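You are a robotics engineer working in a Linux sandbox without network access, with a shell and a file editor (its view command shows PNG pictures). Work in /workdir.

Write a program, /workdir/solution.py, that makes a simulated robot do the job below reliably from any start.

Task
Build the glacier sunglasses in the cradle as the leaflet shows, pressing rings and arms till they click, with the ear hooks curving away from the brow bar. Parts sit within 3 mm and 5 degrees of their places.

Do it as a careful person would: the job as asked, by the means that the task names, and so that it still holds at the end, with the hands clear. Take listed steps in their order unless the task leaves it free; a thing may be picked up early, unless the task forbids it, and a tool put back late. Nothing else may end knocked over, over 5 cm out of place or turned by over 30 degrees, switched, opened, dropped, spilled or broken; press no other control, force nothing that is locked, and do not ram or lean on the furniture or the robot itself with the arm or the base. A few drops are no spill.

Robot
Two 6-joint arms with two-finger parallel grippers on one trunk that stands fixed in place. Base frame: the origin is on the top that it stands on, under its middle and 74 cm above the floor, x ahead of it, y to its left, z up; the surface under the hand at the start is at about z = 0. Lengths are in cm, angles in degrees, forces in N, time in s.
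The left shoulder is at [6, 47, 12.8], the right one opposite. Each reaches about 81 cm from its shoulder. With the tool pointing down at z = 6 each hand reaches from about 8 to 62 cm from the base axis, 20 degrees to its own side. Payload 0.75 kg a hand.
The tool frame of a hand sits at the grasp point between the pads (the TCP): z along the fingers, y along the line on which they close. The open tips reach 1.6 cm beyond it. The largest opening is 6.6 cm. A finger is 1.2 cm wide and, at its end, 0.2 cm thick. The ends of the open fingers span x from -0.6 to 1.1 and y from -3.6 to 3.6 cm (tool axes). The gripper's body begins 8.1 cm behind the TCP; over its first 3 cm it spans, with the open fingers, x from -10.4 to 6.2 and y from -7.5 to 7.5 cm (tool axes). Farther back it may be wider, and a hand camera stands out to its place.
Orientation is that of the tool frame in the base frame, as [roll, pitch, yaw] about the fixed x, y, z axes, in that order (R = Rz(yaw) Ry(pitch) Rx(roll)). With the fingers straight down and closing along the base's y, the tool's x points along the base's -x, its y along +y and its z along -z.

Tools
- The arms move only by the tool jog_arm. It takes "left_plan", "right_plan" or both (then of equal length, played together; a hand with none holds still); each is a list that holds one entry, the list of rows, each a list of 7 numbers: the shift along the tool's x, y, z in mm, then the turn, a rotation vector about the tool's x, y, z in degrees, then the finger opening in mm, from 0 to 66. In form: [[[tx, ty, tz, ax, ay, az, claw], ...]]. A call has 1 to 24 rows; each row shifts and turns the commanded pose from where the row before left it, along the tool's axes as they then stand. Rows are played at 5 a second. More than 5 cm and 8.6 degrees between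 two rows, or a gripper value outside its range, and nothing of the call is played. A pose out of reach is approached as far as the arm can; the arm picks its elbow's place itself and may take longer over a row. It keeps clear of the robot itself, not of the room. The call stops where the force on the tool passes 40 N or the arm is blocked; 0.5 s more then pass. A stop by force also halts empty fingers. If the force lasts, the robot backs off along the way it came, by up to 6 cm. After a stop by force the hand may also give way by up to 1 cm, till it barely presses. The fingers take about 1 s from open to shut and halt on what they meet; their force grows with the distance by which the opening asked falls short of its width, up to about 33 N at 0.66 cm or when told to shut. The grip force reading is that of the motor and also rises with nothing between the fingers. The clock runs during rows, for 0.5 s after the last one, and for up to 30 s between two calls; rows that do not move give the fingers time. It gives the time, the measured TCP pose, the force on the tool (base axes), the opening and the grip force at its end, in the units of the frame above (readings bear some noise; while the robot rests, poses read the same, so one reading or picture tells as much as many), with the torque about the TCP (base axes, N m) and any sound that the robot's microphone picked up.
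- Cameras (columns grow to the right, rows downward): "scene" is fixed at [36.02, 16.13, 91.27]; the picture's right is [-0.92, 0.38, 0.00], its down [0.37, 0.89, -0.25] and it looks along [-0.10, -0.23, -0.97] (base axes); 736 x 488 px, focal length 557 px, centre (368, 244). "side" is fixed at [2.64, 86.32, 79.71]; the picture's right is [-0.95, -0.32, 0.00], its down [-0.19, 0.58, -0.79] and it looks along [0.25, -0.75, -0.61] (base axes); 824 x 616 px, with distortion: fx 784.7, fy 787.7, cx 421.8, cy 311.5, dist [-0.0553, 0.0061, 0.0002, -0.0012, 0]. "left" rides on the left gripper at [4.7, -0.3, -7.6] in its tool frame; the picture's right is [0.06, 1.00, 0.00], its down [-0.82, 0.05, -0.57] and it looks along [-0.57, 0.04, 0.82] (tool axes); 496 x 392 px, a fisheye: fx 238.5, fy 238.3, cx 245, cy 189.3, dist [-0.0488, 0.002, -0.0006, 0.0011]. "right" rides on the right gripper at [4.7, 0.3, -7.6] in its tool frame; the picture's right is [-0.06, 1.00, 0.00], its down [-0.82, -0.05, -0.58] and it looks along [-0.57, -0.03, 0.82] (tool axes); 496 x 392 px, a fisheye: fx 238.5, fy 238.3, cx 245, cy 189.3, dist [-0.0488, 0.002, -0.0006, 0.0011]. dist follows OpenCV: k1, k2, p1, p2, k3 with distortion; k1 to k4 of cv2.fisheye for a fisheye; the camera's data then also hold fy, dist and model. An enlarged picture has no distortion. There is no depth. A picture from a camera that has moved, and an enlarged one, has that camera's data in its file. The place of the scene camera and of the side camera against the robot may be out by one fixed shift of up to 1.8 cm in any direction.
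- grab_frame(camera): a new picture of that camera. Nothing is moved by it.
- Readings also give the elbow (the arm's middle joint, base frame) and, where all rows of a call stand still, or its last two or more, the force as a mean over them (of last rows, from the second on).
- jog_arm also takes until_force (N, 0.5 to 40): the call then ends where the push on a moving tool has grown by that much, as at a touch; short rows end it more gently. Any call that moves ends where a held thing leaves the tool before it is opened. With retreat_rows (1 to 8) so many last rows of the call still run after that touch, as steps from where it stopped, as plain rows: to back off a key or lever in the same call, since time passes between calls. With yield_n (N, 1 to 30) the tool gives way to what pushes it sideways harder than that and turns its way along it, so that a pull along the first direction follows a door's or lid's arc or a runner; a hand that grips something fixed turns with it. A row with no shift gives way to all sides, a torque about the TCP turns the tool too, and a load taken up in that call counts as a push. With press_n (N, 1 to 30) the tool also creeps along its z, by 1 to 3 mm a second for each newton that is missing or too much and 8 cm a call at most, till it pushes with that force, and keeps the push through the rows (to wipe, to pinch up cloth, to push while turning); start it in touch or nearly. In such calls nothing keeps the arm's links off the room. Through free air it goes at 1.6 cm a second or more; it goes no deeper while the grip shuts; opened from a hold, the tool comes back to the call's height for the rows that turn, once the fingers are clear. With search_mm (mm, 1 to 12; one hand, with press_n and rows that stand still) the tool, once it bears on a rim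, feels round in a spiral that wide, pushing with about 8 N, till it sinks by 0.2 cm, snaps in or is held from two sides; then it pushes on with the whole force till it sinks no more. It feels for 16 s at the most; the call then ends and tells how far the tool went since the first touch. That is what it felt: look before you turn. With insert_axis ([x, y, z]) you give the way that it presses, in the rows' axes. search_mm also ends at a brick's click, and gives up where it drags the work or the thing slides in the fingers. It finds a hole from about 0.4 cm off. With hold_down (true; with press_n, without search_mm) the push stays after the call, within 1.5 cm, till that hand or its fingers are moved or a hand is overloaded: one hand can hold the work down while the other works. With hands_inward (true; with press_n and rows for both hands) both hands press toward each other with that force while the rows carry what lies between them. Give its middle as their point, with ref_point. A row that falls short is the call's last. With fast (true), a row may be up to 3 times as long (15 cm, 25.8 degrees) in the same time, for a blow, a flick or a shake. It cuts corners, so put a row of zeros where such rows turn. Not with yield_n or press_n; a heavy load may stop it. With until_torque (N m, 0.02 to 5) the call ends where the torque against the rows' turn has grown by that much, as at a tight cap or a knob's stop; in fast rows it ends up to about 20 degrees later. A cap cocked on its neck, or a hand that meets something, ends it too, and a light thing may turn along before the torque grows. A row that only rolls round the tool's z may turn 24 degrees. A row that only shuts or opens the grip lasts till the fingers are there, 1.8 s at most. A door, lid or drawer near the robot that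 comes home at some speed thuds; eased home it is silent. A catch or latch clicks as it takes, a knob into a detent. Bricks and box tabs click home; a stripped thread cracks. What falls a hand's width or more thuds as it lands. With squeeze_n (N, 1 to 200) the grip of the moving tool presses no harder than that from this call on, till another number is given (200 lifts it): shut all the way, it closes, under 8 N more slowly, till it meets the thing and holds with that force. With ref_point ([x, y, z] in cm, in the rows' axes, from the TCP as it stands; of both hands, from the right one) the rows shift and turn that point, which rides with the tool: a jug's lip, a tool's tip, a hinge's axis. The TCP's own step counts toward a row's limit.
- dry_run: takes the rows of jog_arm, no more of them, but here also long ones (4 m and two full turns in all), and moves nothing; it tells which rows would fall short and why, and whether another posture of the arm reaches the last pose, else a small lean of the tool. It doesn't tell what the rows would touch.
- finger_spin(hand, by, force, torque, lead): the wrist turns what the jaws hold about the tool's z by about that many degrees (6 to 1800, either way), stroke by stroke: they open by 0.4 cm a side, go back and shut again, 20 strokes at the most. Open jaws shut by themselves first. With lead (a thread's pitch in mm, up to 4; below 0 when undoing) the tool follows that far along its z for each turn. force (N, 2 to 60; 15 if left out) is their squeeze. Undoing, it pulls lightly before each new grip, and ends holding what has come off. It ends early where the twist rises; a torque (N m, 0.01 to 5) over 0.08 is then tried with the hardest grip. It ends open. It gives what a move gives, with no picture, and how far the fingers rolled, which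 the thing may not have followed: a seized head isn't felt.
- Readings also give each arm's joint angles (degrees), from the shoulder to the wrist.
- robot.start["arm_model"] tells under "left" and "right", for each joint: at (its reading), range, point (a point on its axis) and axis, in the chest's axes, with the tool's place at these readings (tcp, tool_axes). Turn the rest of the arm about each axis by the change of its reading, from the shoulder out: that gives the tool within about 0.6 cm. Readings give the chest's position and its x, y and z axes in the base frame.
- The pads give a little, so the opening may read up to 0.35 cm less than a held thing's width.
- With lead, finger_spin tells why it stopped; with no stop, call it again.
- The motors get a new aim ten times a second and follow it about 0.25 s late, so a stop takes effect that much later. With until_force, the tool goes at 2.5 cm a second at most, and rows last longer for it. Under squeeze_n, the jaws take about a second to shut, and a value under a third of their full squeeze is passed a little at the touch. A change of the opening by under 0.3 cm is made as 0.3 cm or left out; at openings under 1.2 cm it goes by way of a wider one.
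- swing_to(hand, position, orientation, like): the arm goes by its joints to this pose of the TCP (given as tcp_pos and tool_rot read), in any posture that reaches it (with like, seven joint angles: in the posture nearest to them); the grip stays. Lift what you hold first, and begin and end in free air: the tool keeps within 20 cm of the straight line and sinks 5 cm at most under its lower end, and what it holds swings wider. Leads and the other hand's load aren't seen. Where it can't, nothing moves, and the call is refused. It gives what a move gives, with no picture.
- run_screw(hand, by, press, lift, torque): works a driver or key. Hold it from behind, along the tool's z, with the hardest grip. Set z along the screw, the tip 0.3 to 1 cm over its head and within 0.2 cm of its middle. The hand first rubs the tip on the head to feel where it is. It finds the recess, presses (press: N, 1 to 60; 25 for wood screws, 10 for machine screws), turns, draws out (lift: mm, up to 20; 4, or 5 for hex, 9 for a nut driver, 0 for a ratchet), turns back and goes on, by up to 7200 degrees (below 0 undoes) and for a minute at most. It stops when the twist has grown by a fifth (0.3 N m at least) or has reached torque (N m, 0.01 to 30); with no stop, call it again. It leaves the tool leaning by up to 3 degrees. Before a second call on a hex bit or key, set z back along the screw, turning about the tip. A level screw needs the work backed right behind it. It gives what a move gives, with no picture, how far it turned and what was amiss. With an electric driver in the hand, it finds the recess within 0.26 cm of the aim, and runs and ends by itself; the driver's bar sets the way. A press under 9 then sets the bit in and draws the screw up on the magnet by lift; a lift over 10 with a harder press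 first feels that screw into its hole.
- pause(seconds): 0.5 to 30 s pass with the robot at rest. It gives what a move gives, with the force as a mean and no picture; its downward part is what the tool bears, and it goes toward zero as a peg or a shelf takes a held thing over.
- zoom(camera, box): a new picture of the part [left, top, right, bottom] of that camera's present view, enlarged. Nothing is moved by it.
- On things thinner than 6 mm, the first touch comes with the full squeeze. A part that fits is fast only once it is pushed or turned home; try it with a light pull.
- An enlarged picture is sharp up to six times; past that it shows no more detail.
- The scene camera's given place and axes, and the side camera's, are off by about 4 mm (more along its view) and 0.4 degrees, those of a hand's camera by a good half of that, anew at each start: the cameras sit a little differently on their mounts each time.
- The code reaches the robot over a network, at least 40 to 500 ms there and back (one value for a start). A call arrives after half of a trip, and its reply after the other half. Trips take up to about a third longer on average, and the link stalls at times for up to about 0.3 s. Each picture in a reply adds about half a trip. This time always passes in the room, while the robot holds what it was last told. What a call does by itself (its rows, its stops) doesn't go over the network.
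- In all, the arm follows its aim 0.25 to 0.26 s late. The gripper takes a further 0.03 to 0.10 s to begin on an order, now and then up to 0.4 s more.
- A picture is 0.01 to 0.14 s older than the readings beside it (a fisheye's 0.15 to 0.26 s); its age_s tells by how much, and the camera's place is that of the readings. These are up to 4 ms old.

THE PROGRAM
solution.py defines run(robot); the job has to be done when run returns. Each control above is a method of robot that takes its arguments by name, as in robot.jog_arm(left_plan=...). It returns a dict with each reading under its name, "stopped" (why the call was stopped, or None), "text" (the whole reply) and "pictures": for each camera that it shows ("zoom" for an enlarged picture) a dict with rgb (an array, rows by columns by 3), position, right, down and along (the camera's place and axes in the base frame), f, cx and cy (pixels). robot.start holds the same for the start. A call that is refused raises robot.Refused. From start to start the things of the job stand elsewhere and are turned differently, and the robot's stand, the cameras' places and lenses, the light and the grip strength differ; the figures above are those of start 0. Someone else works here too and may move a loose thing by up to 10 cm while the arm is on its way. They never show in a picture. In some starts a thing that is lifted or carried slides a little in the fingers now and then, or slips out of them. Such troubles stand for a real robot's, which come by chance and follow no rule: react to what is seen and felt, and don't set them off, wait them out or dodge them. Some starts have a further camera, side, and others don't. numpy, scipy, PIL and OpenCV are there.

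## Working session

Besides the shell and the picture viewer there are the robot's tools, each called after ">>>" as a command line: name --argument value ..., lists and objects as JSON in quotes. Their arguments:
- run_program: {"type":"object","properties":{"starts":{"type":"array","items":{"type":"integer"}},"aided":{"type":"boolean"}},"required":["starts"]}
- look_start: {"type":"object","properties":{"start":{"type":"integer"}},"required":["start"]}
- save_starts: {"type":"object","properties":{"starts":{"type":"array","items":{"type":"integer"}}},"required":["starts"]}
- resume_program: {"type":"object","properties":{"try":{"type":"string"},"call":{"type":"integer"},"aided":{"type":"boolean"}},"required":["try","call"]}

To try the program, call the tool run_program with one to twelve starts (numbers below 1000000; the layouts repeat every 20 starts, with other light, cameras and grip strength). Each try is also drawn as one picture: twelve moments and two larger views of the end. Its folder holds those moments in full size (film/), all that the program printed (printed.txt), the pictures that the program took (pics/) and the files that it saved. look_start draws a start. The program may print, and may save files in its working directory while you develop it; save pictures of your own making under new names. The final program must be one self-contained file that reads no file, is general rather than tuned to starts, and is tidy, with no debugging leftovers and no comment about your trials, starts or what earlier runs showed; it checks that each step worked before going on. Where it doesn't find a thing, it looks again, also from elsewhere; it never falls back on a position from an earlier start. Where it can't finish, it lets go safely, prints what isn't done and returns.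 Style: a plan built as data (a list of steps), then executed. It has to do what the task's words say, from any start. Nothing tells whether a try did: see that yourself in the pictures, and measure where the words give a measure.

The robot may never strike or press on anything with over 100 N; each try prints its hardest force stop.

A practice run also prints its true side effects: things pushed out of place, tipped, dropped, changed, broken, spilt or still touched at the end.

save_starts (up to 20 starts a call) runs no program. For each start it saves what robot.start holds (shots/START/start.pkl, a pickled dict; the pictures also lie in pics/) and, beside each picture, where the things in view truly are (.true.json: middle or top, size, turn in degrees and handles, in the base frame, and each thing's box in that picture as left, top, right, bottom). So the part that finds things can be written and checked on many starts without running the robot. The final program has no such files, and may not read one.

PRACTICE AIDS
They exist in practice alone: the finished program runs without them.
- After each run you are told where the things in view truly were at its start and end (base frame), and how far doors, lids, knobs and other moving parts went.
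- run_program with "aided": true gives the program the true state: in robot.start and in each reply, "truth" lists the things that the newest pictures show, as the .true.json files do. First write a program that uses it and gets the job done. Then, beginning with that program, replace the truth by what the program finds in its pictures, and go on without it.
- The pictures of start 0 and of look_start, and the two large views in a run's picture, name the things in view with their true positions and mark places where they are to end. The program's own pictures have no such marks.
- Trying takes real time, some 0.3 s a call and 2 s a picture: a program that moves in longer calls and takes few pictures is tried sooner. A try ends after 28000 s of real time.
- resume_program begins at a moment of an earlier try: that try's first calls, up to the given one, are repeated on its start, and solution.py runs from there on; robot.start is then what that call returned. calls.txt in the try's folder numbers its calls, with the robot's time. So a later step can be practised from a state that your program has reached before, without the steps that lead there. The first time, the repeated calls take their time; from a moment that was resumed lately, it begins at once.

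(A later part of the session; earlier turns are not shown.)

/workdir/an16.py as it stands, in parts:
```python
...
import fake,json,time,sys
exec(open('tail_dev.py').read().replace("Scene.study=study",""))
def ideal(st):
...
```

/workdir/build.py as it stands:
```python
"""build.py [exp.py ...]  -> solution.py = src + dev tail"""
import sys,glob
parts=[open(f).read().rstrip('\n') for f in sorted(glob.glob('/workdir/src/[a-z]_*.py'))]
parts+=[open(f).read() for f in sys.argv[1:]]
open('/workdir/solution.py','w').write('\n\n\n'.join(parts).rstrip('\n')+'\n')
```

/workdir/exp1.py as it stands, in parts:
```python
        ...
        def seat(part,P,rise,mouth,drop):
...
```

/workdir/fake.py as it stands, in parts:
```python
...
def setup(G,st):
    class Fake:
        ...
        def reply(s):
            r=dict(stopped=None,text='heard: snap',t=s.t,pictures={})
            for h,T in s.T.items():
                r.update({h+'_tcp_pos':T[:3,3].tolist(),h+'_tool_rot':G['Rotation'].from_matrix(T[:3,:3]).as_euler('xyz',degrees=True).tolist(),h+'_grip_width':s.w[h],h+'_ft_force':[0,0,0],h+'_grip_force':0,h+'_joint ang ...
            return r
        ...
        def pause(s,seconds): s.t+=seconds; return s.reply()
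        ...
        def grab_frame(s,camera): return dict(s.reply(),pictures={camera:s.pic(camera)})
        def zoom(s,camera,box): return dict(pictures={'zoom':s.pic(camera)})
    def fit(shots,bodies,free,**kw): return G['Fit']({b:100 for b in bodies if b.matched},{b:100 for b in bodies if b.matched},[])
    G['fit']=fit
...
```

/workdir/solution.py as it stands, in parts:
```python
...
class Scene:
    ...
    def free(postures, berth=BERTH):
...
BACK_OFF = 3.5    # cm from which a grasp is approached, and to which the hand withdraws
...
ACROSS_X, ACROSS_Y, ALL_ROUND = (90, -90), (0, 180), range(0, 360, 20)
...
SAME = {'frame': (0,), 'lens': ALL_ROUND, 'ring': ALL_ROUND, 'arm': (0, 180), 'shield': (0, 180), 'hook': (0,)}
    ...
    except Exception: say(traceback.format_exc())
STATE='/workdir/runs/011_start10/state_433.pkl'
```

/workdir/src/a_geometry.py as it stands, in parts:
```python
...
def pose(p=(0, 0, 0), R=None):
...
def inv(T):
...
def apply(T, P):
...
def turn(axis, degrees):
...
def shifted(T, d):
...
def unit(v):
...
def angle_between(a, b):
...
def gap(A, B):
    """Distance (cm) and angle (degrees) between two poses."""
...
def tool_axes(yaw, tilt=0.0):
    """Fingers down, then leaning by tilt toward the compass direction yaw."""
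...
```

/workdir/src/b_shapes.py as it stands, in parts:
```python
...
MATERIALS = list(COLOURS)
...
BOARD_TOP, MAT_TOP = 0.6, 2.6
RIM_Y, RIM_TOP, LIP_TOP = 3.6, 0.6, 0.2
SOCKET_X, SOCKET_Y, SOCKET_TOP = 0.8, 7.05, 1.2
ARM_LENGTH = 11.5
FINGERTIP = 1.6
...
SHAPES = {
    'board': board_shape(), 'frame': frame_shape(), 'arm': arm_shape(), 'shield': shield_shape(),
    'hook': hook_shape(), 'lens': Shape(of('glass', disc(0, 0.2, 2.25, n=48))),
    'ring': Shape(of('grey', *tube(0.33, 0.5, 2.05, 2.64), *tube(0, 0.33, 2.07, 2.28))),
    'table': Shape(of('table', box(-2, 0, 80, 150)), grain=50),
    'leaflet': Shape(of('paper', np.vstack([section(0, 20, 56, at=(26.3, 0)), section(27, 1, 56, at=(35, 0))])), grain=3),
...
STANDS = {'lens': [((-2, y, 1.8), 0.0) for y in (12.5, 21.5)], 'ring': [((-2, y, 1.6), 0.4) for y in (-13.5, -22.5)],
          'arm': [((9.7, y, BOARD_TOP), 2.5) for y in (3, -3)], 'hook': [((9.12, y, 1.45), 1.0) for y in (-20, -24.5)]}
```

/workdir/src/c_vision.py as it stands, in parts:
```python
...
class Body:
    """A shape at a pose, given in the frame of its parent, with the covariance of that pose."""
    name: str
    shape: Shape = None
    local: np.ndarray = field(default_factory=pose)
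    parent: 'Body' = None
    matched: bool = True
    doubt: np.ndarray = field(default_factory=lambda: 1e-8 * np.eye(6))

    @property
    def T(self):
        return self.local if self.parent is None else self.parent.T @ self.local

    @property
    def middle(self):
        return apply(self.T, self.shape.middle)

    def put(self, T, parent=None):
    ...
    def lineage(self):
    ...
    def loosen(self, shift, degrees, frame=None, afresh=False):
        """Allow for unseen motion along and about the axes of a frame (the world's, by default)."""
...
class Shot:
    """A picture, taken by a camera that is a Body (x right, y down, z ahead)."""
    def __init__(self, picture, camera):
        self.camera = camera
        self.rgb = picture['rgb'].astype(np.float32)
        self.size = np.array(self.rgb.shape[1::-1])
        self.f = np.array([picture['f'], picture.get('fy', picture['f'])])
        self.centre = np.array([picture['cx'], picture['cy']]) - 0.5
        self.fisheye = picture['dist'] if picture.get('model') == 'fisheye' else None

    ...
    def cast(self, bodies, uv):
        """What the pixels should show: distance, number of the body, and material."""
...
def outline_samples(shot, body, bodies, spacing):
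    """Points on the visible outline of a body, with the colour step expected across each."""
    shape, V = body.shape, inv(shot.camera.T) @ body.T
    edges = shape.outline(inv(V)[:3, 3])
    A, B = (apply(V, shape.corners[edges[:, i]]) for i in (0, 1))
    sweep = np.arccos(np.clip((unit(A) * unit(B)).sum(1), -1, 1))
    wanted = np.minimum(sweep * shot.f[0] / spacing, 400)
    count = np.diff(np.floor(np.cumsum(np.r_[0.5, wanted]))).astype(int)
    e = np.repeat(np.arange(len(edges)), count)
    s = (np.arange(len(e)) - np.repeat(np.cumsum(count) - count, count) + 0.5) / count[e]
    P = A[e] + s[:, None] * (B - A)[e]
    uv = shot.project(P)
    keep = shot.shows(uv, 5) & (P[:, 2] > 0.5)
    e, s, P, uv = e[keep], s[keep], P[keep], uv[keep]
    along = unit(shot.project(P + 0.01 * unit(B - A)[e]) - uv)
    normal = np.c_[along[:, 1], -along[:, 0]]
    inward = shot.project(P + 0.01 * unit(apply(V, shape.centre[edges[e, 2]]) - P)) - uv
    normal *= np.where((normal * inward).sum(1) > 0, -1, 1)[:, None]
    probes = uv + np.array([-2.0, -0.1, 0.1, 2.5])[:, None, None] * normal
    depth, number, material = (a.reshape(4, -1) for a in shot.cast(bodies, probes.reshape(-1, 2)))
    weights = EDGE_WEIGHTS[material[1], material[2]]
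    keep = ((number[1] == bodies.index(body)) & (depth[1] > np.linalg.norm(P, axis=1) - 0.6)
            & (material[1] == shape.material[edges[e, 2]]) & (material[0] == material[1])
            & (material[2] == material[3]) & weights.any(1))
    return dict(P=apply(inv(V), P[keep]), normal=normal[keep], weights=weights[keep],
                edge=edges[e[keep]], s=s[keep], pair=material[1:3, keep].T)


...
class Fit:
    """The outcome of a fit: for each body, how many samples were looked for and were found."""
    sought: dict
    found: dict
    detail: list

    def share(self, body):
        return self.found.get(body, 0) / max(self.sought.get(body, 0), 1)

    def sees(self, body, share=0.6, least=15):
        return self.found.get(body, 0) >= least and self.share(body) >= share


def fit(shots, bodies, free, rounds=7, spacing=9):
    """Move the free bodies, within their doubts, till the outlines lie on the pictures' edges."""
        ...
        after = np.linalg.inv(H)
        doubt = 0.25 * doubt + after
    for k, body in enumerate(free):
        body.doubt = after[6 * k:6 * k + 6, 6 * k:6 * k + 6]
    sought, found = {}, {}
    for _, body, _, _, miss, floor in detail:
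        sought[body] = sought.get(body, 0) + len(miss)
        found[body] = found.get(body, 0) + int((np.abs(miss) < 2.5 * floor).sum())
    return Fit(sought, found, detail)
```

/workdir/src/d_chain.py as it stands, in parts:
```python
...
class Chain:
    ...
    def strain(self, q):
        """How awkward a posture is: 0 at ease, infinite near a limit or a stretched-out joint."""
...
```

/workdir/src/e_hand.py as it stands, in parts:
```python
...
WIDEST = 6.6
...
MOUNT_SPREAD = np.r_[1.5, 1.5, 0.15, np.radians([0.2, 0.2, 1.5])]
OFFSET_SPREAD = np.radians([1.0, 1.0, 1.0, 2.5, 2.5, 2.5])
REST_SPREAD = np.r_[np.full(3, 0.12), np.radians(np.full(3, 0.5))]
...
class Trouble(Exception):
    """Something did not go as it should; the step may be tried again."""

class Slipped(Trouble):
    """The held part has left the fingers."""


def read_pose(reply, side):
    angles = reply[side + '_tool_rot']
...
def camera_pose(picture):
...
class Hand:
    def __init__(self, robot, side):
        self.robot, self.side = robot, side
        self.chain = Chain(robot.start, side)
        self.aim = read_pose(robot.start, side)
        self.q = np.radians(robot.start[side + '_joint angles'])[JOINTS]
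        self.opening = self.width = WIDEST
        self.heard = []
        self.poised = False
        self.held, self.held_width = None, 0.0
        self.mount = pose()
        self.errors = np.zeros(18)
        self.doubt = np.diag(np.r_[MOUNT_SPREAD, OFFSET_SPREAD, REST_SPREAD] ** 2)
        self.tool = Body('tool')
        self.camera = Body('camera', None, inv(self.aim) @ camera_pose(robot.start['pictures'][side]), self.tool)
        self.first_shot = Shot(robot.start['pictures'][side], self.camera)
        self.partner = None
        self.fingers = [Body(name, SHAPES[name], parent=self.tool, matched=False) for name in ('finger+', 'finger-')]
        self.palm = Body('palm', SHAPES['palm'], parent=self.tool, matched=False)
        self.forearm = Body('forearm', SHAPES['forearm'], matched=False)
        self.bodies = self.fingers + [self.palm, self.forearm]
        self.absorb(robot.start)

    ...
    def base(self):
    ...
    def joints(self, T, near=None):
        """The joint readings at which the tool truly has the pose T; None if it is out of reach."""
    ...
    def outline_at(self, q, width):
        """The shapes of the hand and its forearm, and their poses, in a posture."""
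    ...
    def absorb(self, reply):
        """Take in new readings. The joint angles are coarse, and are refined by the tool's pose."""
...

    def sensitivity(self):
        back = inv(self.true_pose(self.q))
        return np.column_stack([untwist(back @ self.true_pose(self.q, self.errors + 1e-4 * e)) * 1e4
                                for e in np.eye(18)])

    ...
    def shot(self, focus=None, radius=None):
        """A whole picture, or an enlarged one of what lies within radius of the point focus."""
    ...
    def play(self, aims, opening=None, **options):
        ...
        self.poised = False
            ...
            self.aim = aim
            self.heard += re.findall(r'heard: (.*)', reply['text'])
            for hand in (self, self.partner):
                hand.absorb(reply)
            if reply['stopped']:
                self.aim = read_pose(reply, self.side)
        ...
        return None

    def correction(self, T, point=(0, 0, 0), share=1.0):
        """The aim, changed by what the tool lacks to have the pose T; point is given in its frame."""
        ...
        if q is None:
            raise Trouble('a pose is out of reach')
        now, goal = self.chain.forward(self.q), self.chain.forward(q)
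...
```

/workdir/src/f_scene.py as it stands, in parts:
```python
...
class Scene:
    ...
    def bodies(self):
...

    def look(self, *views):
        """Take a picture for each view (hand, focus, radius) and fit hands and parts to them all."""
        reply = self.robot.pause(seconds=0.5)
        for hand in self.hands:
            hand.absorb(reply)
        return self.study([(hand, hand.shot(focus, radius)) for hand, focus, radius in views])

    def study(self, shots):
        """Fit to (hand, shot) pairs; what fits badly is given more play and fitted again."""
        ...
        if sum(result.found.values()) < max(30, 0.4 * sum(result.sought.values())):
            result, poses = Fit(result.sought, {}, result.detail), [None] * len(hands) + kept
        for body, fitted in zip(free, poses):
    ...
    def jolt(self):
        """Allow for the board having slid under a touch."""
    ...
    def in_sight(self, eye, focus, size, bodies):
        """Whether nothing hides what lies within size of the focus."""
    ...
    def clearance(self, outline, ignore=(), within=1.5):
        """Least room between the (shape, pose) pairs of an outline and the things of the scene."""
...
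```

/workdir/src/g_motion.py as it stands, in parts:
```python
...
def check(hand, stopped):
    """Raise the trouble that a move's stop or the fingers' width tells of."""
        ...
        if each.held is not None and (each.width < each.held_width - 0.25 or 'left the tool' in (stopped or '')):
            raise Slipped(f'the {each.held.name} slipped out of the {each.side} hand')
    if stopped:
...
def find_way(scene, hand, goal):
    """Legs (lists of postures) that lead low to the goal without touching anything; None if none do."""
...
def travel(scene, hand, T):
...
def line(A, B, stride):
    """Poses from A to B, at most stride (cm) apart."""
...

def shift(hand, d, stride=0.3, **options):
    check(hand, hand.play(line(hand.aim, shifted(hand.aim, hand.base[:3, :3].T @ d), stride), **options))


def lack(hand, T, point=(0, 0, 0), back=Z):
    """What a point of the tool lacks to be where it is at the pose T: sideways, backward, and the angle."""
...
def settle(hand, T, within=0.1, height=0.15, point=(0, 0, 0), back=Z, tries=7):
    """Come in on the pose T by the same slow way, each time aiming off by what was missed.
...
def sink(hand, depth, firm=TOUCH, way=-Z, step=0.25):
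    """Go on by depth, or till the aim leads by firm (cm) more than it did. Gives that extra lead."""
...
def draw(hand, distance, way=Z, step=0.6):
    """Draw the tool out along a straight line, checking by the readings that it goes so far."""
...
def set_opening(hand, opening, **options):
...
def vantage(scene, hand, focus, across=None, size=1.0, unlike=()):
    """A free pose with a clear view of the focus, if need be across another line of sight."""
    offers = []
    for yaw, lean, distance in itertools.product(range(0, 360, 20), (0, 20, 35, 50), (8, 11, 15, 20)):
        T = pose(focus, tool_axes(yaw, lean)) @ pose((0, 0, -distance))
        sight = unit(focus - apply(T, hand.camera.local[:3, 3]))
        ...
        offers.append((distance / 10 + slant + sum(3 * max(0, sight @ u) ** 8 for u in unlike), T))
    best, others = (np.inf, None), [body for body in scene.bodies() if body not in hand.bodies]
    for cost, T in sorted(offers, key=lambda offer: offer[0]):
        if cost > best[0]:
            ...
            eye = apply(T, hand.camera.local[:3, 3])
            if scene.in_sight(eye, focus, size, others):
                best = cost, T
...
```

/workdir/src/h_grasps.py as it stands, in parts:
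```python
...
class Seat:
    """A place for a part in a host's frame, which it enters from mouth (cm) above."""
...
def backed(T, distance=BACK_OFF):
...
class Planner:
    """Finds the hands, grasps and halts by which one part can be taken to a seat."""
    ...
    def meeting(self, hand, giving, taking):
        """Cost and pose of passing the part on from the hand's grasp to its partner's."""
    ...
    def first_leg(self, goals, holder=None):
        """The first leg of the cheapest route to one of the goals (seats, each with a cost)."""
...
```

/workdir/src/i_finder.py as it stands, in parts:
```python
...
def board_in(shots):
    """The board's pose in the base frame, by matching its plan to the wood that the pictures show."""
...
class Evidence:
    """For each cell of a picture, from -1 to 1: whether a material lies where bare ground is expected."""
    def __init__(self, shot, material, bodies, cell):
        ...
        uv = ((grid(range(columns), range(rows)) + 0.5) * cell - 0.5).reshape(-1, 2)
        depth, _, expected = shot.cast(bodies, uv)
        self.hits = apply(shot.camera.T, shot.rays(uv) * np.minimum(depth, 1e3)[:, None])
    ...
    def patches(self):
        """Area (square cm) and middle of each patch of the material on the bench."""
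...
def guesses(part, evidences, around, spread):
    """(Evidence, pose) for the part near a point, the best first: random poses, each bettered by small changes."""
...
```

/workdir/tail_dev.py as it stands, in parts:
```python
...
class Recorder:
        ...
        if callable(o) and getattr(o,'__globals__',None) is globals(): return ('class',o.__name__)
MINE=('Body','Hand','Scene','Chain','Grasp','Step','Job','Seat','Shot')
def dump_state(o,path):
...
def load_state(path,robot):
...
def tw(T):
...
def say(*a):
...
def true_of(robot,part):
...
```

```bash
cd /workdir && python - <<'E'
s=open('src/c_vision.py').read()
s=s.replace("""        self.camera = camera
        self.rgb""","""        self.camera = camera
        self.screens = []    # bodies that stood in its view, but have moved on since
        self.rgb""")
s=s.replace("shot.cast(bodies, probes.reshape(-1, 2)))","shot.cast(bodies + shot.screens, probes.reshape(-1, 2)))")
s=s.replace("""    detail: list
""","""    shots: list
    detail: list
""").replace("return Fit(sought, found, detail)","return Fit(sought, found, shots, detail)").replace("def sees(self, body, share=0.6, least=15)","def sees(self, body, share=0.5, least=15)")
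open('src/c_vision.py','w').write(s)

s=open('src/f_scene.py').read()
s=s.replace("Fit(result.sought, {}, result.detail)","Fit(result.sought, {}, result.shots, result.detail)")
s=s.replace('''    def look(self, *views):
        """Take a picture for each view (hand, focus, radius) and fit hands and parts to them all."""
        reply = self.robot.pause(seconds=0.5)
        for hand in self.hands:
            hand.absorb(reply)
        return self.study([(hand, hand.shot(focus, radius)) for hand, focus, radius in views])
''','''    def forget(self, part):
        self.parts = [other for other in self.parts if part not in other.lineage()]

    def rest(self):
        self.hands[0].take_in(self.robot.pause(seconds=0.5))

    def look(self, hands, focus=None, radius=None):
        """Take a whole picture with each hand, and an enlarged one of the focus, and fit to them all."""
        self.rest()
        shots = [(hand, hand.shot()) for hand in hands]
        return self.study(shots + [(hand, hand.shot(focus, radius)) for hand in hands if focus is not None])

    def freeze(self, shot):
        """Keep a picture for later use, with its camera and the hands as they stand now."""
        shot.camera = Body('camera', None, shot.camera.T)
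        shot.screens = [Body(body.name, body.shape, body.T) for hand in self.hands for body in hand.bodies]
        return shot
''')
open('src/f_scene.py','w').write(s)

s=open('src/e_hand.py').read()
s=s.replace('''            self.heard += re.findall(r'heard: (.*)', reply['text'])
            for hand in (self, self.partner):
                hand.absorb(reply)
''','''            self.take_in(reply)
''')
s=s.replace('''    def sensitivity(self):''','''    def take_in(self, reply):
        for hand in (self, self.partner):
            hand.absorb(reply)
            hand.clicks += len(re.findall(r'heard: .*(?:snap|click)', reply['text']))

    def anchor(self, board):
        """Start afresh from a rough pose of the board in the base frame."""
        self.mount = inv(board)
        self.errors = np.zeros(18)
        self.doubt = np.diag(np.r_[MOUNT_SPREAD, OFFSET_SPREAD, 2 * REST_SPREAD] ** 2)

    def sensitivity(self):''')
s=s.replace('''        self.mount = pose()
        self.errors = np.zeros(18)
        self.doubt = np.diag(np.r_[MOUNT_SPREAD, OFFSET_SPREAD, REST_SPREAD] ** 2)
''','''        self.anchor(pose())
''').replace("self.heard = []","self.clicks = 0")
s=s.replace('''class Slipped(Trouble):
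    """The held part has left the fingers."""


''','')
open('src/e_hand.py','w').write(s)

s=open('src/g_motion.py').read()
s=s.replace("raise Slipped(","raise Trouble(")
s=s.replace('''def shift(hand, d, stride=0.3, **options):
    check(hand, hand.play(line(hand.aim, shifted(hand.aim, hand.base[:3, :3].T @ d), stride), **options))
''','''def shift(hand, d, stride=0.3):
    check(hand, hand.play(line(hand.aim, hand.correction(shifted(hand.tool.T, d)), stride)))
''')
s=s.replace("for yaw, lean, distance in itertools.product(range(0, 360, 20), (0, 20, 35, 50), (8, 11, 15, 20)):\n        T = pose(focus, tool_axes(yaw, lean)) @ pose((0, 0, -distance))","for yaw, lean, distance in itertools.product(range(0, 360, 20), (0, 20, 35, 50), (7, 10, 14, 19)):\n        T = pose(focus, tool_axes(yaw, lean)) @ pose((0, 0, -distance - size))")
s=s.replace("""    best, others = (np.inf, None), [body for body in scene.bodies() if body not in hand.bodies]
""","""    best, others = (np.inf, None), [body for body in scene.bodies() if body not in hand.bodies]
""")
s=s.replace("if scene.in_sight(eye, focus, size, others):","if scene.in_sight(eye, focus, min(size, 1.5), others):")
open('src/g_motion.py','w').write(s)
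s=open('src/i_finder.py').read()
s=s.replace("depth, _, expected = shot.cast(bodies, uv)","depth, _, expected = shot.cast(bodies + shot.screens, uv)")
s+='''

def lookout(hand, x, y, yaw, lean, distance):
    """A pose of the left hand that points at (x, y) on the table, or its mirror image for the right."""
    side = 1 if hand.side == 'left' else -1
    return backed(pose((x, side * y, 0), tool_axes(side * yaw, lean)), distance)


HOME = (-4, 27, -35, 10, 21)
LOOKOUTS = [(7, 12, -15, 20, 24), (4, 8, -65, 30, 24), (-12, 14, -30, 0, 26), (5, 26, -10, 15, 24)]


def post(scene, hand, place=HOME):
    """Send an empty hand to its home or to a lookout."""
    T = lookout(hand, *place)
    if hand.held is None and np.greater(gap(hand.tool.T, T), (2.5, 10)).any():
        travel(scene, hand, T)
        set_opening(hand, WIDEST)


def find_board(scene):
    """Tie both hands to the board: roughly by the fixed camera, then each by its own."""
    for attempt, place in enumerate(LOOKOUTS):
        pictures = [scene.robot.grab_frame(camera=name)['pictures'][name]
                    for name in ('scene', 'left', 'right')[:3 if attempt else 1]]
        board = board_in([Shot(picture, Body('camera', None, camera_pose(picture))) for picture in pictures])
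        for hand in scene.hands:
            hand.anchor(board)
        scene.look(scene.hands)
        if all([scene.look([hand]).sees(scene.board, 0.45, 50) for hand in scene.hands]):
            return
        for hand in scene.hands:
            travel(scene, hand, lookout(hand, *place[:-1], 30))
    raise Trouble('the board is not to be seen')


def calibrate(scene, hand):
    """Find how the camera sits on the hand, by the fingers that it sees."""
    for opening, play in ((WIDEST, 0.25), (1.6, 0.03)):
        set_opening(hand, opening)
        scene.rest()
        hand.camera.loosen(play, play)
        fingers = [Body(finger.name, finger.shape, finger.local, hand.tool) for finger in hand.fingers]
        fit([hand.shot(hand.tool.T[:3, 3], 5)], fingers, [hand.camera], spacing=5)
    set_opening(hand, WIDEST)


def span(part):
    """Radius within which a part is looked at."""
    return np.linalg.norm(part.shape.half) + 1


def views_of(scene, focus, size):
    """Pictures of a place from two sides."""
    shots, sights = [], []
    for hand in sorted(2 * scene.hands, key=lambda h: np.linalg.norm(lookout(h, *HOME)[:3, 3] - focus)):
        if len(shots) < 2 and hand.held is None:
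            post(scene, hand.partner)
            T = vantage(scene, hand, focus, size=size, unlike=sights)
            if T is not None:
                travel(scene, hand, T)
                set_opening(hand, WIDEST)
                scene.look([hand])
                shots.append(scene.freeze(scene.look([hand], focus, size + 2).shots[-1]))
                sights.append(unit(focus - hand.camera.T[:3, 3]))
    return shots


def examine(scene, part, focus):
    """Look closely at a place and give the part the pose that fits best there. Tells whether one fits."""
    shots, known = views_of(scene, focus, span(part) - 1), scene.fixtures + scene.parts
    evidences = [Evidence(shot, MATERIALS[part.shape.material[0]], known, 3) for shot in shots]
    tried, best = [], (0, None, None)
    for _, T in guesses(part, evidences, focus, 0.8) if shots else ():
        alike = [gap(T, other)[1] for other in tried if angle_between(T[:3, 2], other[:3, 2]) < 40]
        if len(tried) < 6 and len(alike) < 2 and min(alike, default=180) > 30:
            tried.append(T)
            part.put(T)
            for play in (0.3, 0.15):
                part.loosen(play, 25 * play, pose(part.middle), afresh=True)
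                seen = fit(shots, known + [part], [part])
            merit = seen.found.get(part, 0) * seen.share(part)
            if merit > best[0] and seen.sees(part, 0.6, 30):
                best = merit, part.local, part.doubt
    if best[0]:
        part.local, part.doubt = best[1:]
        part.loosen(0.1, 1)
        scene.parts.append(part)
    return best[0] > 0


def search(scene, part):
    """Find a part anywhere on the bench, looking from one pair of lookouts after another."""
    scene.forget(part)
    for place in LOOKOUTS:
        for hand in scene.hands:
            post(scene, hand, place)
        shots = map(scene.freeze, scene.look(scene.hands).shots)
        evidences = [Evidence(shot, MATERIALS[part.shape.material[0]], scene.fixtures + scene.parts, 1) for shot in shots]
        seeds = []
        for area, at in sorted((patch for e in evidences for patch in e.patches()), key=lambda patch: -patch[0]):
            if area > 0.3 and len(seeds) < 5 and all(np.linalg.norm(at - seed) > span(part) - 1 for seed in seeds):
                seeds.append(at)
        finds = [guesses(part, evidences, seed, 0.25 * span(part))[0] for seed in seeds]
        for score, T in sorted(finds, key=lambda find: -find[0])[:3]:
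            if score > 0.5 and examine(scene, part, apply(T, part.shape.middle)):
                return
    raise Trouble(f'a {part.name} is not to be found')
'''
open('src/i_finder.py','w').write(s)
E
cat > src/j_skills.py <<'E'
# ---------------------------------------------------------------------------
# Handling a part: taking it, bringing it over a seat, and the ways of making it fast
# ---------------------------------------------------------------------------

HARDEST = 3.0    # cm by which the aim may gain on the tool in pressing; about 30 N


def behold(scene, hands, part, focus=None, radius=None):
    """Look at a part, which may have shifted a little; it has to be there."""
    part.loosen(0.05, 1, pose(part.middle))
    seen = scene.look(hands, part.middle if focus is None else focus, radius or span(part))
    if not seen.sees(part):
        raise Trouble(f'the {part.name} is not where it was')
    return seen


def disturb(scene, part):
    """Allow for a touch having moved a part, what it rests on, and the board."""
    part.loosen(0.1, 2, pose(part.middle), afresh=True)
    for host in part.lineage()[1:]:
        if host in scene.parts:
            host.loosen(0.05, 0.5)
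    scene.jolt()


def ease(hand, lead, way=Z):
    """Take back the lead with which the aim presses."""
    if lead > 0.15:
        shift(hand, (lead - 0.1) * way, 0.15)


def grip(scene, hand, part, grasp):
    def target(distance):
        return backed(part.T @ grasp.pose, distance)

    set_opening(hand, grasp.wide)
    travel(scene, hand, target(BACK_OFF))
    behold(scene, [hand], part)
    back = -target(0)[:3, 2]
    if lack(hand, target(BACK_OFF), back=back)[0] > grasp.spare / 4:
        settle(hand, target(BACK_OFF - 1), grasp.spare / 5, 1.0, back=back)
    set_opening(hand, grasp.opening)
    settle(hand, target(1.5), 0.15, 0.4, back=back)
    behold(scene, [hand], part)
    settle(hand, shifted(target(0), 0.25 * Z), 0.07, 0.15, back=back)
    if lack(hand, shifted(target(0), 0.25 * Z), back=back)[0] > 0.2:
        raise Trouble(f'the fingers do not come round the {part.name}')
    ease(hand, sink(hand, hand.tool.T[2, 3] - target(0)[2, 3] + 0.25 * grasp.feel, 0.3))
    set_opening(hand, 0, squeeze_n=grasp.squeeze)
    scene.rest()
    if not -0.25 < hand.width - grasp.width < 0.2:
        set_opening(hand, grasp.opening)
        raise Trouble(f'the fingers did not close on the {part.name}')
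    part.put(part.T, hand.tool)
    part.loosen(0.1, 2.5, hand.tool.T @ pose((0, 0, 1.2)), afresh=True)
    hand.held, hand.held_width = part, hand.width
    scene.jolt()


def let_go(scene, hand, host=None):
    """Open the fingers and draw them away; the part stays with the host."""
    part, hand.held = hand.held, None
    if part.parent is hand.tool:
        part.put(part.T, host)
    room = 0.5 if hand.width > 3 else 1.4
    set_opening(hand, hand.width + room)
    disturb(scene, part)
    draw(hand, BACK_OFF - 1, -hand.tool.T[:3, 2], 1.0)


def pass_on(scene, hand, meeting):
    part = hand.held
    travel(scene, hand, meeting.pose @ inv(part.local))
    behold(scene, [hand], part)
    grip(scene, hand.partner, part, meeting.grasp)
    let_go(scene, hand)
    behold(scene, [hand.partner], part)


def watchers(scene, hand, focus):
    """The hand and, if it can get a view of the focus from another side, its partner."""
    T = vantage(scene, hand.partner, focus, unit(focus - hand.camera.T[:3, 3]))
    if T is None or find_way(scene, hand.partner, hand.partner.joints(T)) is None:
        return [hand]
    travel(scene, hand.partner, T)
    set_opening(hand.partner, WIDEST)
    return scene.hands


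def misplacement(part, seat):
    """How far a part's foot is beside a seat's axis and above the seat, and the angle by which it is off."""
    d = part.T[:3, 3] - seat.at()[:3, 3]
    round_part = SAME[part.name] is ALL_ROUND
    angle = angle_between(part.T[:3, 2], seat.at()[:3, 2]) if round_part else gap(part.T, seat.at())[1]
    return np.linalg.norm(np.cross(d, seat.up)), d @ seat.up, angle


def line_up(scene, hand, seat):
    """Bring the held part just over the mouth of a seat. Gives the hands that watch it."""
    part = hand.held

    def hover(height, within, level):
        settle(hand, seat.at(seat.mouth + height) @ inv(part.local), within, level, part.local[:3, 3], seat.up)
        return behold(scene, hands, part, seat.at(seat.mouth + height / 2)[:3, 3], min(span(part), 3) + height)

    travel(scene, hand, seat.at(seat.mouth + 2.5) @ inv(part.local))
    behold(scene, [hand], part)
    hands = watchers(scene, hand, seat.at(seat.mouth + 0.3)[:3, 3]) if seat.mouth else [hand]
    hover(1.5, 0.2, 0.4)
    for allowed in (0.05, 0.05, 0.06, 0.07, 0.08) if seat.mouth else (0.5, 0.5, 1.0):
        seen = hover(0.35, 0.8 * allowed, 0.15)
        if seat.host is not scene.board and not seen.sees(seat.host, 0.4, 10):
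            raise Trouble(f'the {seat.host.name} is not where it was')
        aside, _, angle = misplacement(part, seat)
        if aside < allowed and angle < 2:
            return hands
    raise Trouble(f'the {part.name} does not come into line')


def touch_down(hand, seat, step=0.25):
    """Lower the held part till it bears. Gives the lead with which it then presses."""
    return sink(hand, misplacement(hand.held, seat)[1] + 0.4, way=-seat.up, step=step)


def press(hand, way):
    """Press harder and harder till a click is heard or the force is spent. Gives the lead that is left."""
    start, clicks, aimed, lead = hand.tool.T[:3, 3], hand.clicks, 0.0, 0.0
    while hand.clicks == clicks and lead < HARDEST and aimed - lead < 1.5:
        shift(hand, 0.3 * way, 0.08)
        aimed += 0.3
        lead = aimed - (hand.tool.T[:3, 3] - start) @ way
    return lead


def lay(scene, hand, seat):
    """Set the held part down in a seat, or let it fall the last bit where the fingers can't follow."""
    part = hand.held
    ease(hand, touch_down(hand, seat), seat.up)
    if misplacement(part, seat)[1] > seat.drop + 0.3:
        raise Trouble(f'the {part.name} does not go down')
    part.put(shifted(part.T, -misplacement(part, seat)[1] * seat.up), seat.host)
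    let_go(scene, hand)


def plug(scene, hand, seat):
    """Press the held part into its socket till it clicks."""
    part, clicks = hand.held, hand.clicks
    lead = touch_down(hand, seat)
    if hand.clicks == clicks:
        lead += press(hand, -seat.up)
    ease(hand, lead, seat.up)
    if hand.clicks == clicks:
        raise Trouble(f'the {part.name} did not click')
    part.put(seat.at(), seat.host)
    part.fast = True
    let_go(scene, hand)


def slide(scene, hand, seat):
    """Thread the held part on and lead it all the way down."""
    post(scene, hand.partner)
    while misplacement(hand.held, seat)[1] > 1.0:
        if sink(hand, min(2.5, misplacement(hand.held, seat)[1] - 0.8), 0.7, -seat.up, 0.8) > 0.7:
            raise Trouble(f'the {hand.held.name} sticks')
        behold(scene, [hand], hand.held)
    lay(scene, hand, seat)


def tamp(scene, part):
    """Press a ring that lies in its rim with two fingertips, till it clicks."""
    def tips(yaw, lean):
        return part.T @ pose((0, 0, 0.5), tool_axes(yaw, lean)) @ pose((-0.07, 0, -FINGERTIP))

    def awkwardness(hand, yaw, lean):
        q = hand.joints(backed(tips(yaw, lean), 1.5))
        if np.isinf(hand.chain.strain(q)) or scene.clearance(hand.outline_at(q, 4.5)) < 0.4:
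            return np.inf
        distance, angle = gap(hand.tool.T, tips(yaw, lean))
        return hand.chain.strain(q) + lean / 5 + distance / 20 + angle / 100

    hand, *how = min(itertools.product(scene.hands, ALL_ROUND, (0, 10)), key=lambda way: awkwardness(*way))
    if gap(hand.tool.T, tips(*how))[0] > 6:
        post(scene, hand.partner)
    set_opening(hand, 4.5)
    travel(scene, hand, backed(tips(*how), 2.5))
    settle(hand, backed(tips(*how), 1.5), 0.2, 0.4)
    behold(scene, [hand], part)
    settle(hand, shifted(tips(*how), 0.3 * Z), 0.07, 0.2)
    clicks = hand.clicks
    ease(hand, press(hand, -Z))
    part.fast = hand.clicks > clicks
    draw(hand, 2, Z, 1.0)
    disturb(scene, part)
    if not part.fast:
        raise Trouble(f'the {part.name} did not click')
E
cat > src/k_plan.py <<'E'
# ---------------------------------------------------------------------------
# The plan, in the leaflet's order, and its execution
# ---------------------------------------------------------------------------

TRIES = 6
NEAR, SQUARE = 0.22, 4.0    # cm and degrees within which a part counts as being in its place


@dataclass(frozen=True)
class Step:
    """A part of some kind goes to a place on what an earlier step built."""
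    name: str
    kind: str
    onto: str
    place: tuple
    mouth: float          # cm above its place at which it begins to enter
    enter: object         # how the hand that holds it brings it in
    fasten: object = None  # what is done to it after that
    drop: float = 0.0


def pair(kind, onto, place, mouth, enter, fasten=None, drop=0.0):
    return [Step(f'{side} {kind}', kind, onto.format(side=side), (place[0], s * place[1], place[2]), mouth, enter, fasten, drop)
            for side, s in (('left', 1), ('right', -1))]


PLAN = [
    Step('frame', 'frame', 'cradle', (0, 0, MAT_TOP), 0.6, lay),
    *pair('lens', 'frame', (0, RIM_Y, LIP_TOP), 0.7, lay, drop=0.6),
    *pair('ring', 'frame', (0, RIM_Y, 0.4), 0.25, lay, tamp, drop=0.1),
    *pair('arm', 'frame', (SOCKET_X, SOCKET_Y, 0.42), 0.8, plug),
    *pair('shield', '{side} arm', (0, 0, SOCKET_TOP - 0.42), ARM_LENGTH - 0.78, slide),
    *pair('hook', '{side} arm', (0, 0, ARM_LENGTH - 1.8), 1.8, lay),
]


class Job:
    def __init__(self, robot):
        self.scene = Scene(robot)
        self.parts = {'cradle': self.scene.board}    # the part that each step uses
        self.stock = [Body(step.kind, SHAPES[step.kind]) for step in PLAN]
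        self.failed = []                             # grasps that have not worked

    def survey(self):
        """Find the board and the parts; those that have a stand are first looked for on it."""
        scene = self.scene
        for kind, stands in STANDS.items():
            for part, (at, _) in zip([part for part in self.stock if part.name == kind], stands):
                part.put(pose(at))
                part.loosen(0.05, 1, afresh=True)
                scene.parts.append(part)
        find_board(scene)
        for hand in scene.hands:
            post(scene, hand)
            calibrate(scene, hand)
            scene.look([hand])
        for part in self.stock:
            if part not in scene.parts:
                search(scene, part)

    def seats(self, step):
        return [Seat(self.parts[step.onto], pose(step.place, turn(Z, yaw)), step.mouth, step.drop) for yaw in SAME[step.kind]]

    def in_place(self, step, near=NEAR):
        part = self.parts.get(step.name)
        if part not in self.scene.parts or any(hand.held is part for hand in self.scene.hands):
            return False
        aside, above, angle = min((misplacement(part, seat) for seat in self.seats(step)), key=lambda off: off[2])
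        return np.hypot(aside, above) < near and angle < SQUARE

    def choose(self, step):
        """The spare part of the step's kind that is the easiest to bring."""
        spare = [part for part in self.stock if part.name == step.kind and part not in self.parts.values()]
        goals = dict.fromkeys(self.seats(step), 0.0)
        return min(spare, key=lambda part: Planner(self.scene, part).first_leg(goals).cost
                   if len(spare) > 1 and part in self.scene.parts else np.inf)

    def carry(self, part, goals, enter):
        """Take a part to one of the goals, with halts on the way if need be, and bring it in."""
        scene = self.scene
        for _ in range(6):
            holder = next((hand for hand in scene.hands if hand.held is part), None)
            leg = Planner(scene, part, self.failed).first_leg(goals, holder)
            if leg.hand is None:
                raise Trouble(f'no grasp brings the {part.name} to its place')
            post(scene, leg.hand.partner)
            if holder is None:
                self.failed.append(leg.grasp)
                grip(scene, leg.hand, part, leg.grasp)
                draw(leg.hand, LIFT[part.name])
                behold(scene, [leg.hand], part)
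                self.failed.pop()
            if isinstance(leg.end, Meeting):
                pass_on(scene, leg.hand, leg.end)
                continue
            hands = line_up(scene, leg.hand, leg.end)
            (enter if leg.end in goals else lay)(scene, leg.hand, leg.end)
            behold(scene, hands, part)
            if leg.end in goals:
                return
        raise Trouble(f'the {part.name} does not get to its place')

    def recover(self, part):
        """Get the hands clear, and find out where the part is."""
        scene = self.scene
        scene.rest()
        for hand in scene.hands:
            if hand.held is not None and hand.width < hand.held_width - 0.25:
                scene.forget(hand.held)
                hand.held = None
            if scene.room(hand, hand.q) < 0.3:
                draw(hand, 3, Z if hand.held else -hand.tool.T[:3, 2])
        if not any(hand.held is part for hand in scene.hands):
            search(scene, part)

    def do(self, step):
        part = self.parts[step.name] = self.choose(step)
        for attempt in range(TRIES):
            try:
                if attempt or part not in self.scene.parts:
                    self.recover(part)
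                if not self.in_place(step, NEAR + step.drop):
                    self.carry(part, dict.fromkeys(self.seats(step), 0.0), step.enter)
                if step.fasten and not part.fast:
                    step.fasten(self.scene, part)
                    behold(self.scene, self.scene.hands, part)
                if self.in_place(step):
                    return
                raise Trouble(f'the {part.name} is not in its place')
            except Trouble as trouble:
                print(f'{step.name}: {trouble}')
        raise Trouble(f'the {step.name} could not be fitted')


def run(robot):
    job = Job(robot)
    todo = list(PLAN)
    try:
        job.survey()
        while todo:
            job.do(todo[0])
            todo.pop(0)
    except Trouble as trouble:
        print(f'Giving up: {trouble}. Not done: {", ".join(step.name for step in todo)}.')
    for hand in job.scene.hands:
        post(job.scene, hand)
E
python - <<'E'
s=open('/workdir/src/c_vision.py').read()
s=s.replace("""    doubt: np.ndarray = field(default_factory=lambda: 1e-8 * np.eye(6))
""","""    doubt: np.ndarray = field(default_factory=lambda: 1e-8 * np.eye(6))
    fast: bool = False    # it has clicked into its parent
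""")
open('/workdir/src/c_vision.py','w').write(s)
E
```

```text
(no output)
```

```bash
cd /workdir && python - <<'E'
s=open('tail_dev.py').read()
s=s.replace("MINE=('Body','Hand','Scene','Chain','Grasp','Step','Job','Seat','Shot')","MINE=('Body','Hand','Scene','Chain','Grasp','Step','Job','Seat','Shot','Meeting','Leg','Fit')")
s=s.replace("return F\nScene.study","self.last=[(s.rgb.astype(np.uint8),s.f,s.centre,s.fisheye,s.camera.T) for _,s in shots]; return F\nScene.study")
s=s.replace("""    return f"TRUE {R@(t['centre']-o)} yaw {t['yaw']+90-robot.yaw} tilt {t.get('tilt')} size {t['size']} MINE {part.middle}\"""","""    return f"TRUE {R@(t['centre']-o)} yaw {t['yaw']+90-robot.yaw} tilt {t.get('tilt')} MINE {part.middle}\"""")
open('tail_dev.py','w').write(s)
E
cat > tail_log.py <<'E'
# ---- logging + resume (dev only) ----
def _wrap(name,pre=None,post_=None,owner=None):
    G=globals(); f=getattr(owner,name) if owner else G[name]
    def g(*a,**k):
        if pre: say(f'{name}@{ROB[0].n}',pre(*a,**k))
        r=f(*a,**k)
        if post_: say(f' ={name}@{ROB[0].n}',post_(r,*a,**k))
        return r
    setattr(owner,name,g) if owner else G.__setitem__(name,g)
ROB=[None]
def _g(g): return '%sw%.1f/%.0f'%('nip' if g.feel else '',g.width,angle_between(g.pose[:3,2],-Z))
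def _off(part,seat): return tw(inv(seat.at())@part.T)
def _F(hand):
    r=ROB[0].__dict__.get('jogged'); return 'F%s w%.2f clicks %d'%(np.round(r[hand.side+'_ft_force']),hand.width,hand.clicks)
_wrap('first_leg',None,lambda r,s,goals,holder=None:'NONE' if r.hand is None else f'{s.part.name} {r.cost:.1f} {r.hand.side} {_g(r.grasp)} '+('goal' if r.end in goals else 'meet '+_g(r.end.grasp) if isinstance(r.end,Meeting) else 'halt '+tw(r.end.at())),Planner)
_wrap('grip',lambda sc,h,p,g:f'{p.name} {tw(p.T)}',lambda r,sc,h,p,g:f'{tw(inv(g.pose)@inv(p.local))} {_F(h)}')
_wrap('behold',None,lambda r,sc,hs,p,*a:f'{p.name} {tw(p.local)} {true_of(sc.robot,p)}')
_wrap('line_up',None,lambda r,sc,h,s:f'{len(r)} {_off(h.held,s)}')
_wrap('touch_down',None,lambda r,h,s,*a:f'{r:.2f} {_off(h.held,s)} {_F(h)}')
_wrap('press',None,lambda r,h,w:f'{r:.2f} {_F(h)}')
_wrap('sink',None,lambda r,h,d,*a,**k:f'{d:.2f} lead {r:.2f} {_F(h)}')
_wrap('examine',lambda sc,p,f:f'{p.name} {f}',lambda r,sc,p,f:f'{r} {tw(p.T)} {true_of(sc.robot,p)}')
_wrap('search',lambda sc,p:p.name)
_wrap('let_go',lambda sc,h,*a:h.side)
_wrap('pass_on',lambda sc,h,m:h.side)
_wrap('recover',lambda s,p:p.name,None,Job)
_fit=fit
def fit(shots,bodies,free,**kw):
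    F=_fit(shots,bodies,free,**kw)
    if len(free)==1 and free[0].shape is not None and shots[0].screens:
        p=free[0]; say('    cand',tw(p.T),F.found.get(p),F.sought.get(p))
    return F
_print=print
def print(*a,**k):
    _print(*a,**k)
    if 'file' not in k: say('PRINT',ROB[0].n,*a)
_do=Job.do
def do(self,step):
    r=ROB[0]; dump_state((self,PLAN.index(step)),f'state_{r.n}.pkl'); say(f'#### {step.name} @{r.n} t={r.t:.0f}'); _do(self,step)
    say('DONE',step.name,tw(self.parts[step.name].local),true_of(r,self.parts[step.name]))
Job.do=do
_run=run
def run(robot):
    global Job
    robot=ROB[0]=Recorder(robot)
    if robot.t>1 and RESUME:
        job,k=load_state('/workdir/runs/'+RESUME,robot); del PLAN[:k]; robot.n=int(re.findall(r'\d+',RESUME)[-1]); job.survey=lambda:None; job.survey=job.survey; J=Job
        J.survey=lambda s:None; del job.survey; Job=type('Job',(),{'__new__':lambda c,r:job}); 
        def restore(*a): globals()['Job']=J
        J.survey=restore
    PLAN[:]=[s for s in PLAN if not any(k in s.name for k in SKIP)]
    try: _run(robot)
    except Exception: print(traceback.format_exc())
RESUME=None; SKIP=()
E
sed -i "s/def fit(shots,bodies,free,\*\*kw): return G\['Fit'\]({b:100 for b in bodies if b.matched},{b:100 for b in bodies if b.matched},\[\])/def fit(shots,bodies,free,**kw): return G['Fit']({b:100 for b in bodies if b.matched},{b:100 for b in bodies if b.matched},shots,[])/" fake.py
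cat > cfg.py <<'E'
SKIP=('lens','ring')
E
python build.py tail_dev.py tail_log.py cfg.py && python -c "
import types,sys
m=types.ModuleType('sol'); sys.modules['sol']=m; exec(compile(open('solution.py').read(),'solution.py','exec'),m.__dict__); print('ok')"
```

```text
ok
```

```bash
cd /workdir && ls && wc -l src/*.py && cat cfg.py
```

```text
D1.json
an1.py
an10.py
an11.py
an12.py
an13.py
an14.py
an15.py
an16.py
an17.py
an2.py
an3.py
an4.py
an5.py
an6.py
an7.py
an8.py
an9.py
build.py
cal1.pkl
calib.py
calib2.py
cfg.py
cols.pkl
dev.py
dump.py
exp1.py
exp2.py
exp_ctrl.py
exp_ctrl2.py
exp_ctrl3.py
fake.py
found.pkl
fv.py
lib0.py
models_p.py
mont.py
ortho.py
pics
plot.py
poses9.pkl
runs
shots
solution.py
src
start0
t1.py
t2.py
tail_dev.py
tail_log.py
trace.py
  197 src/a_geometry.py
   96 src/b_shapes.py
  234 src/c_vision.py
   82 src/d_chain.py
  160 src/e_hand.py
  118 src/f_scene.py
  186 src/g_motion.py
  219 src/h_grasps.py
  243 src/i_finder.py
  195 src/j_skills.py
  146 src/k_plan.py
   93 src/kin0.py
 1969 total
SKIP=('lens','ring')
```

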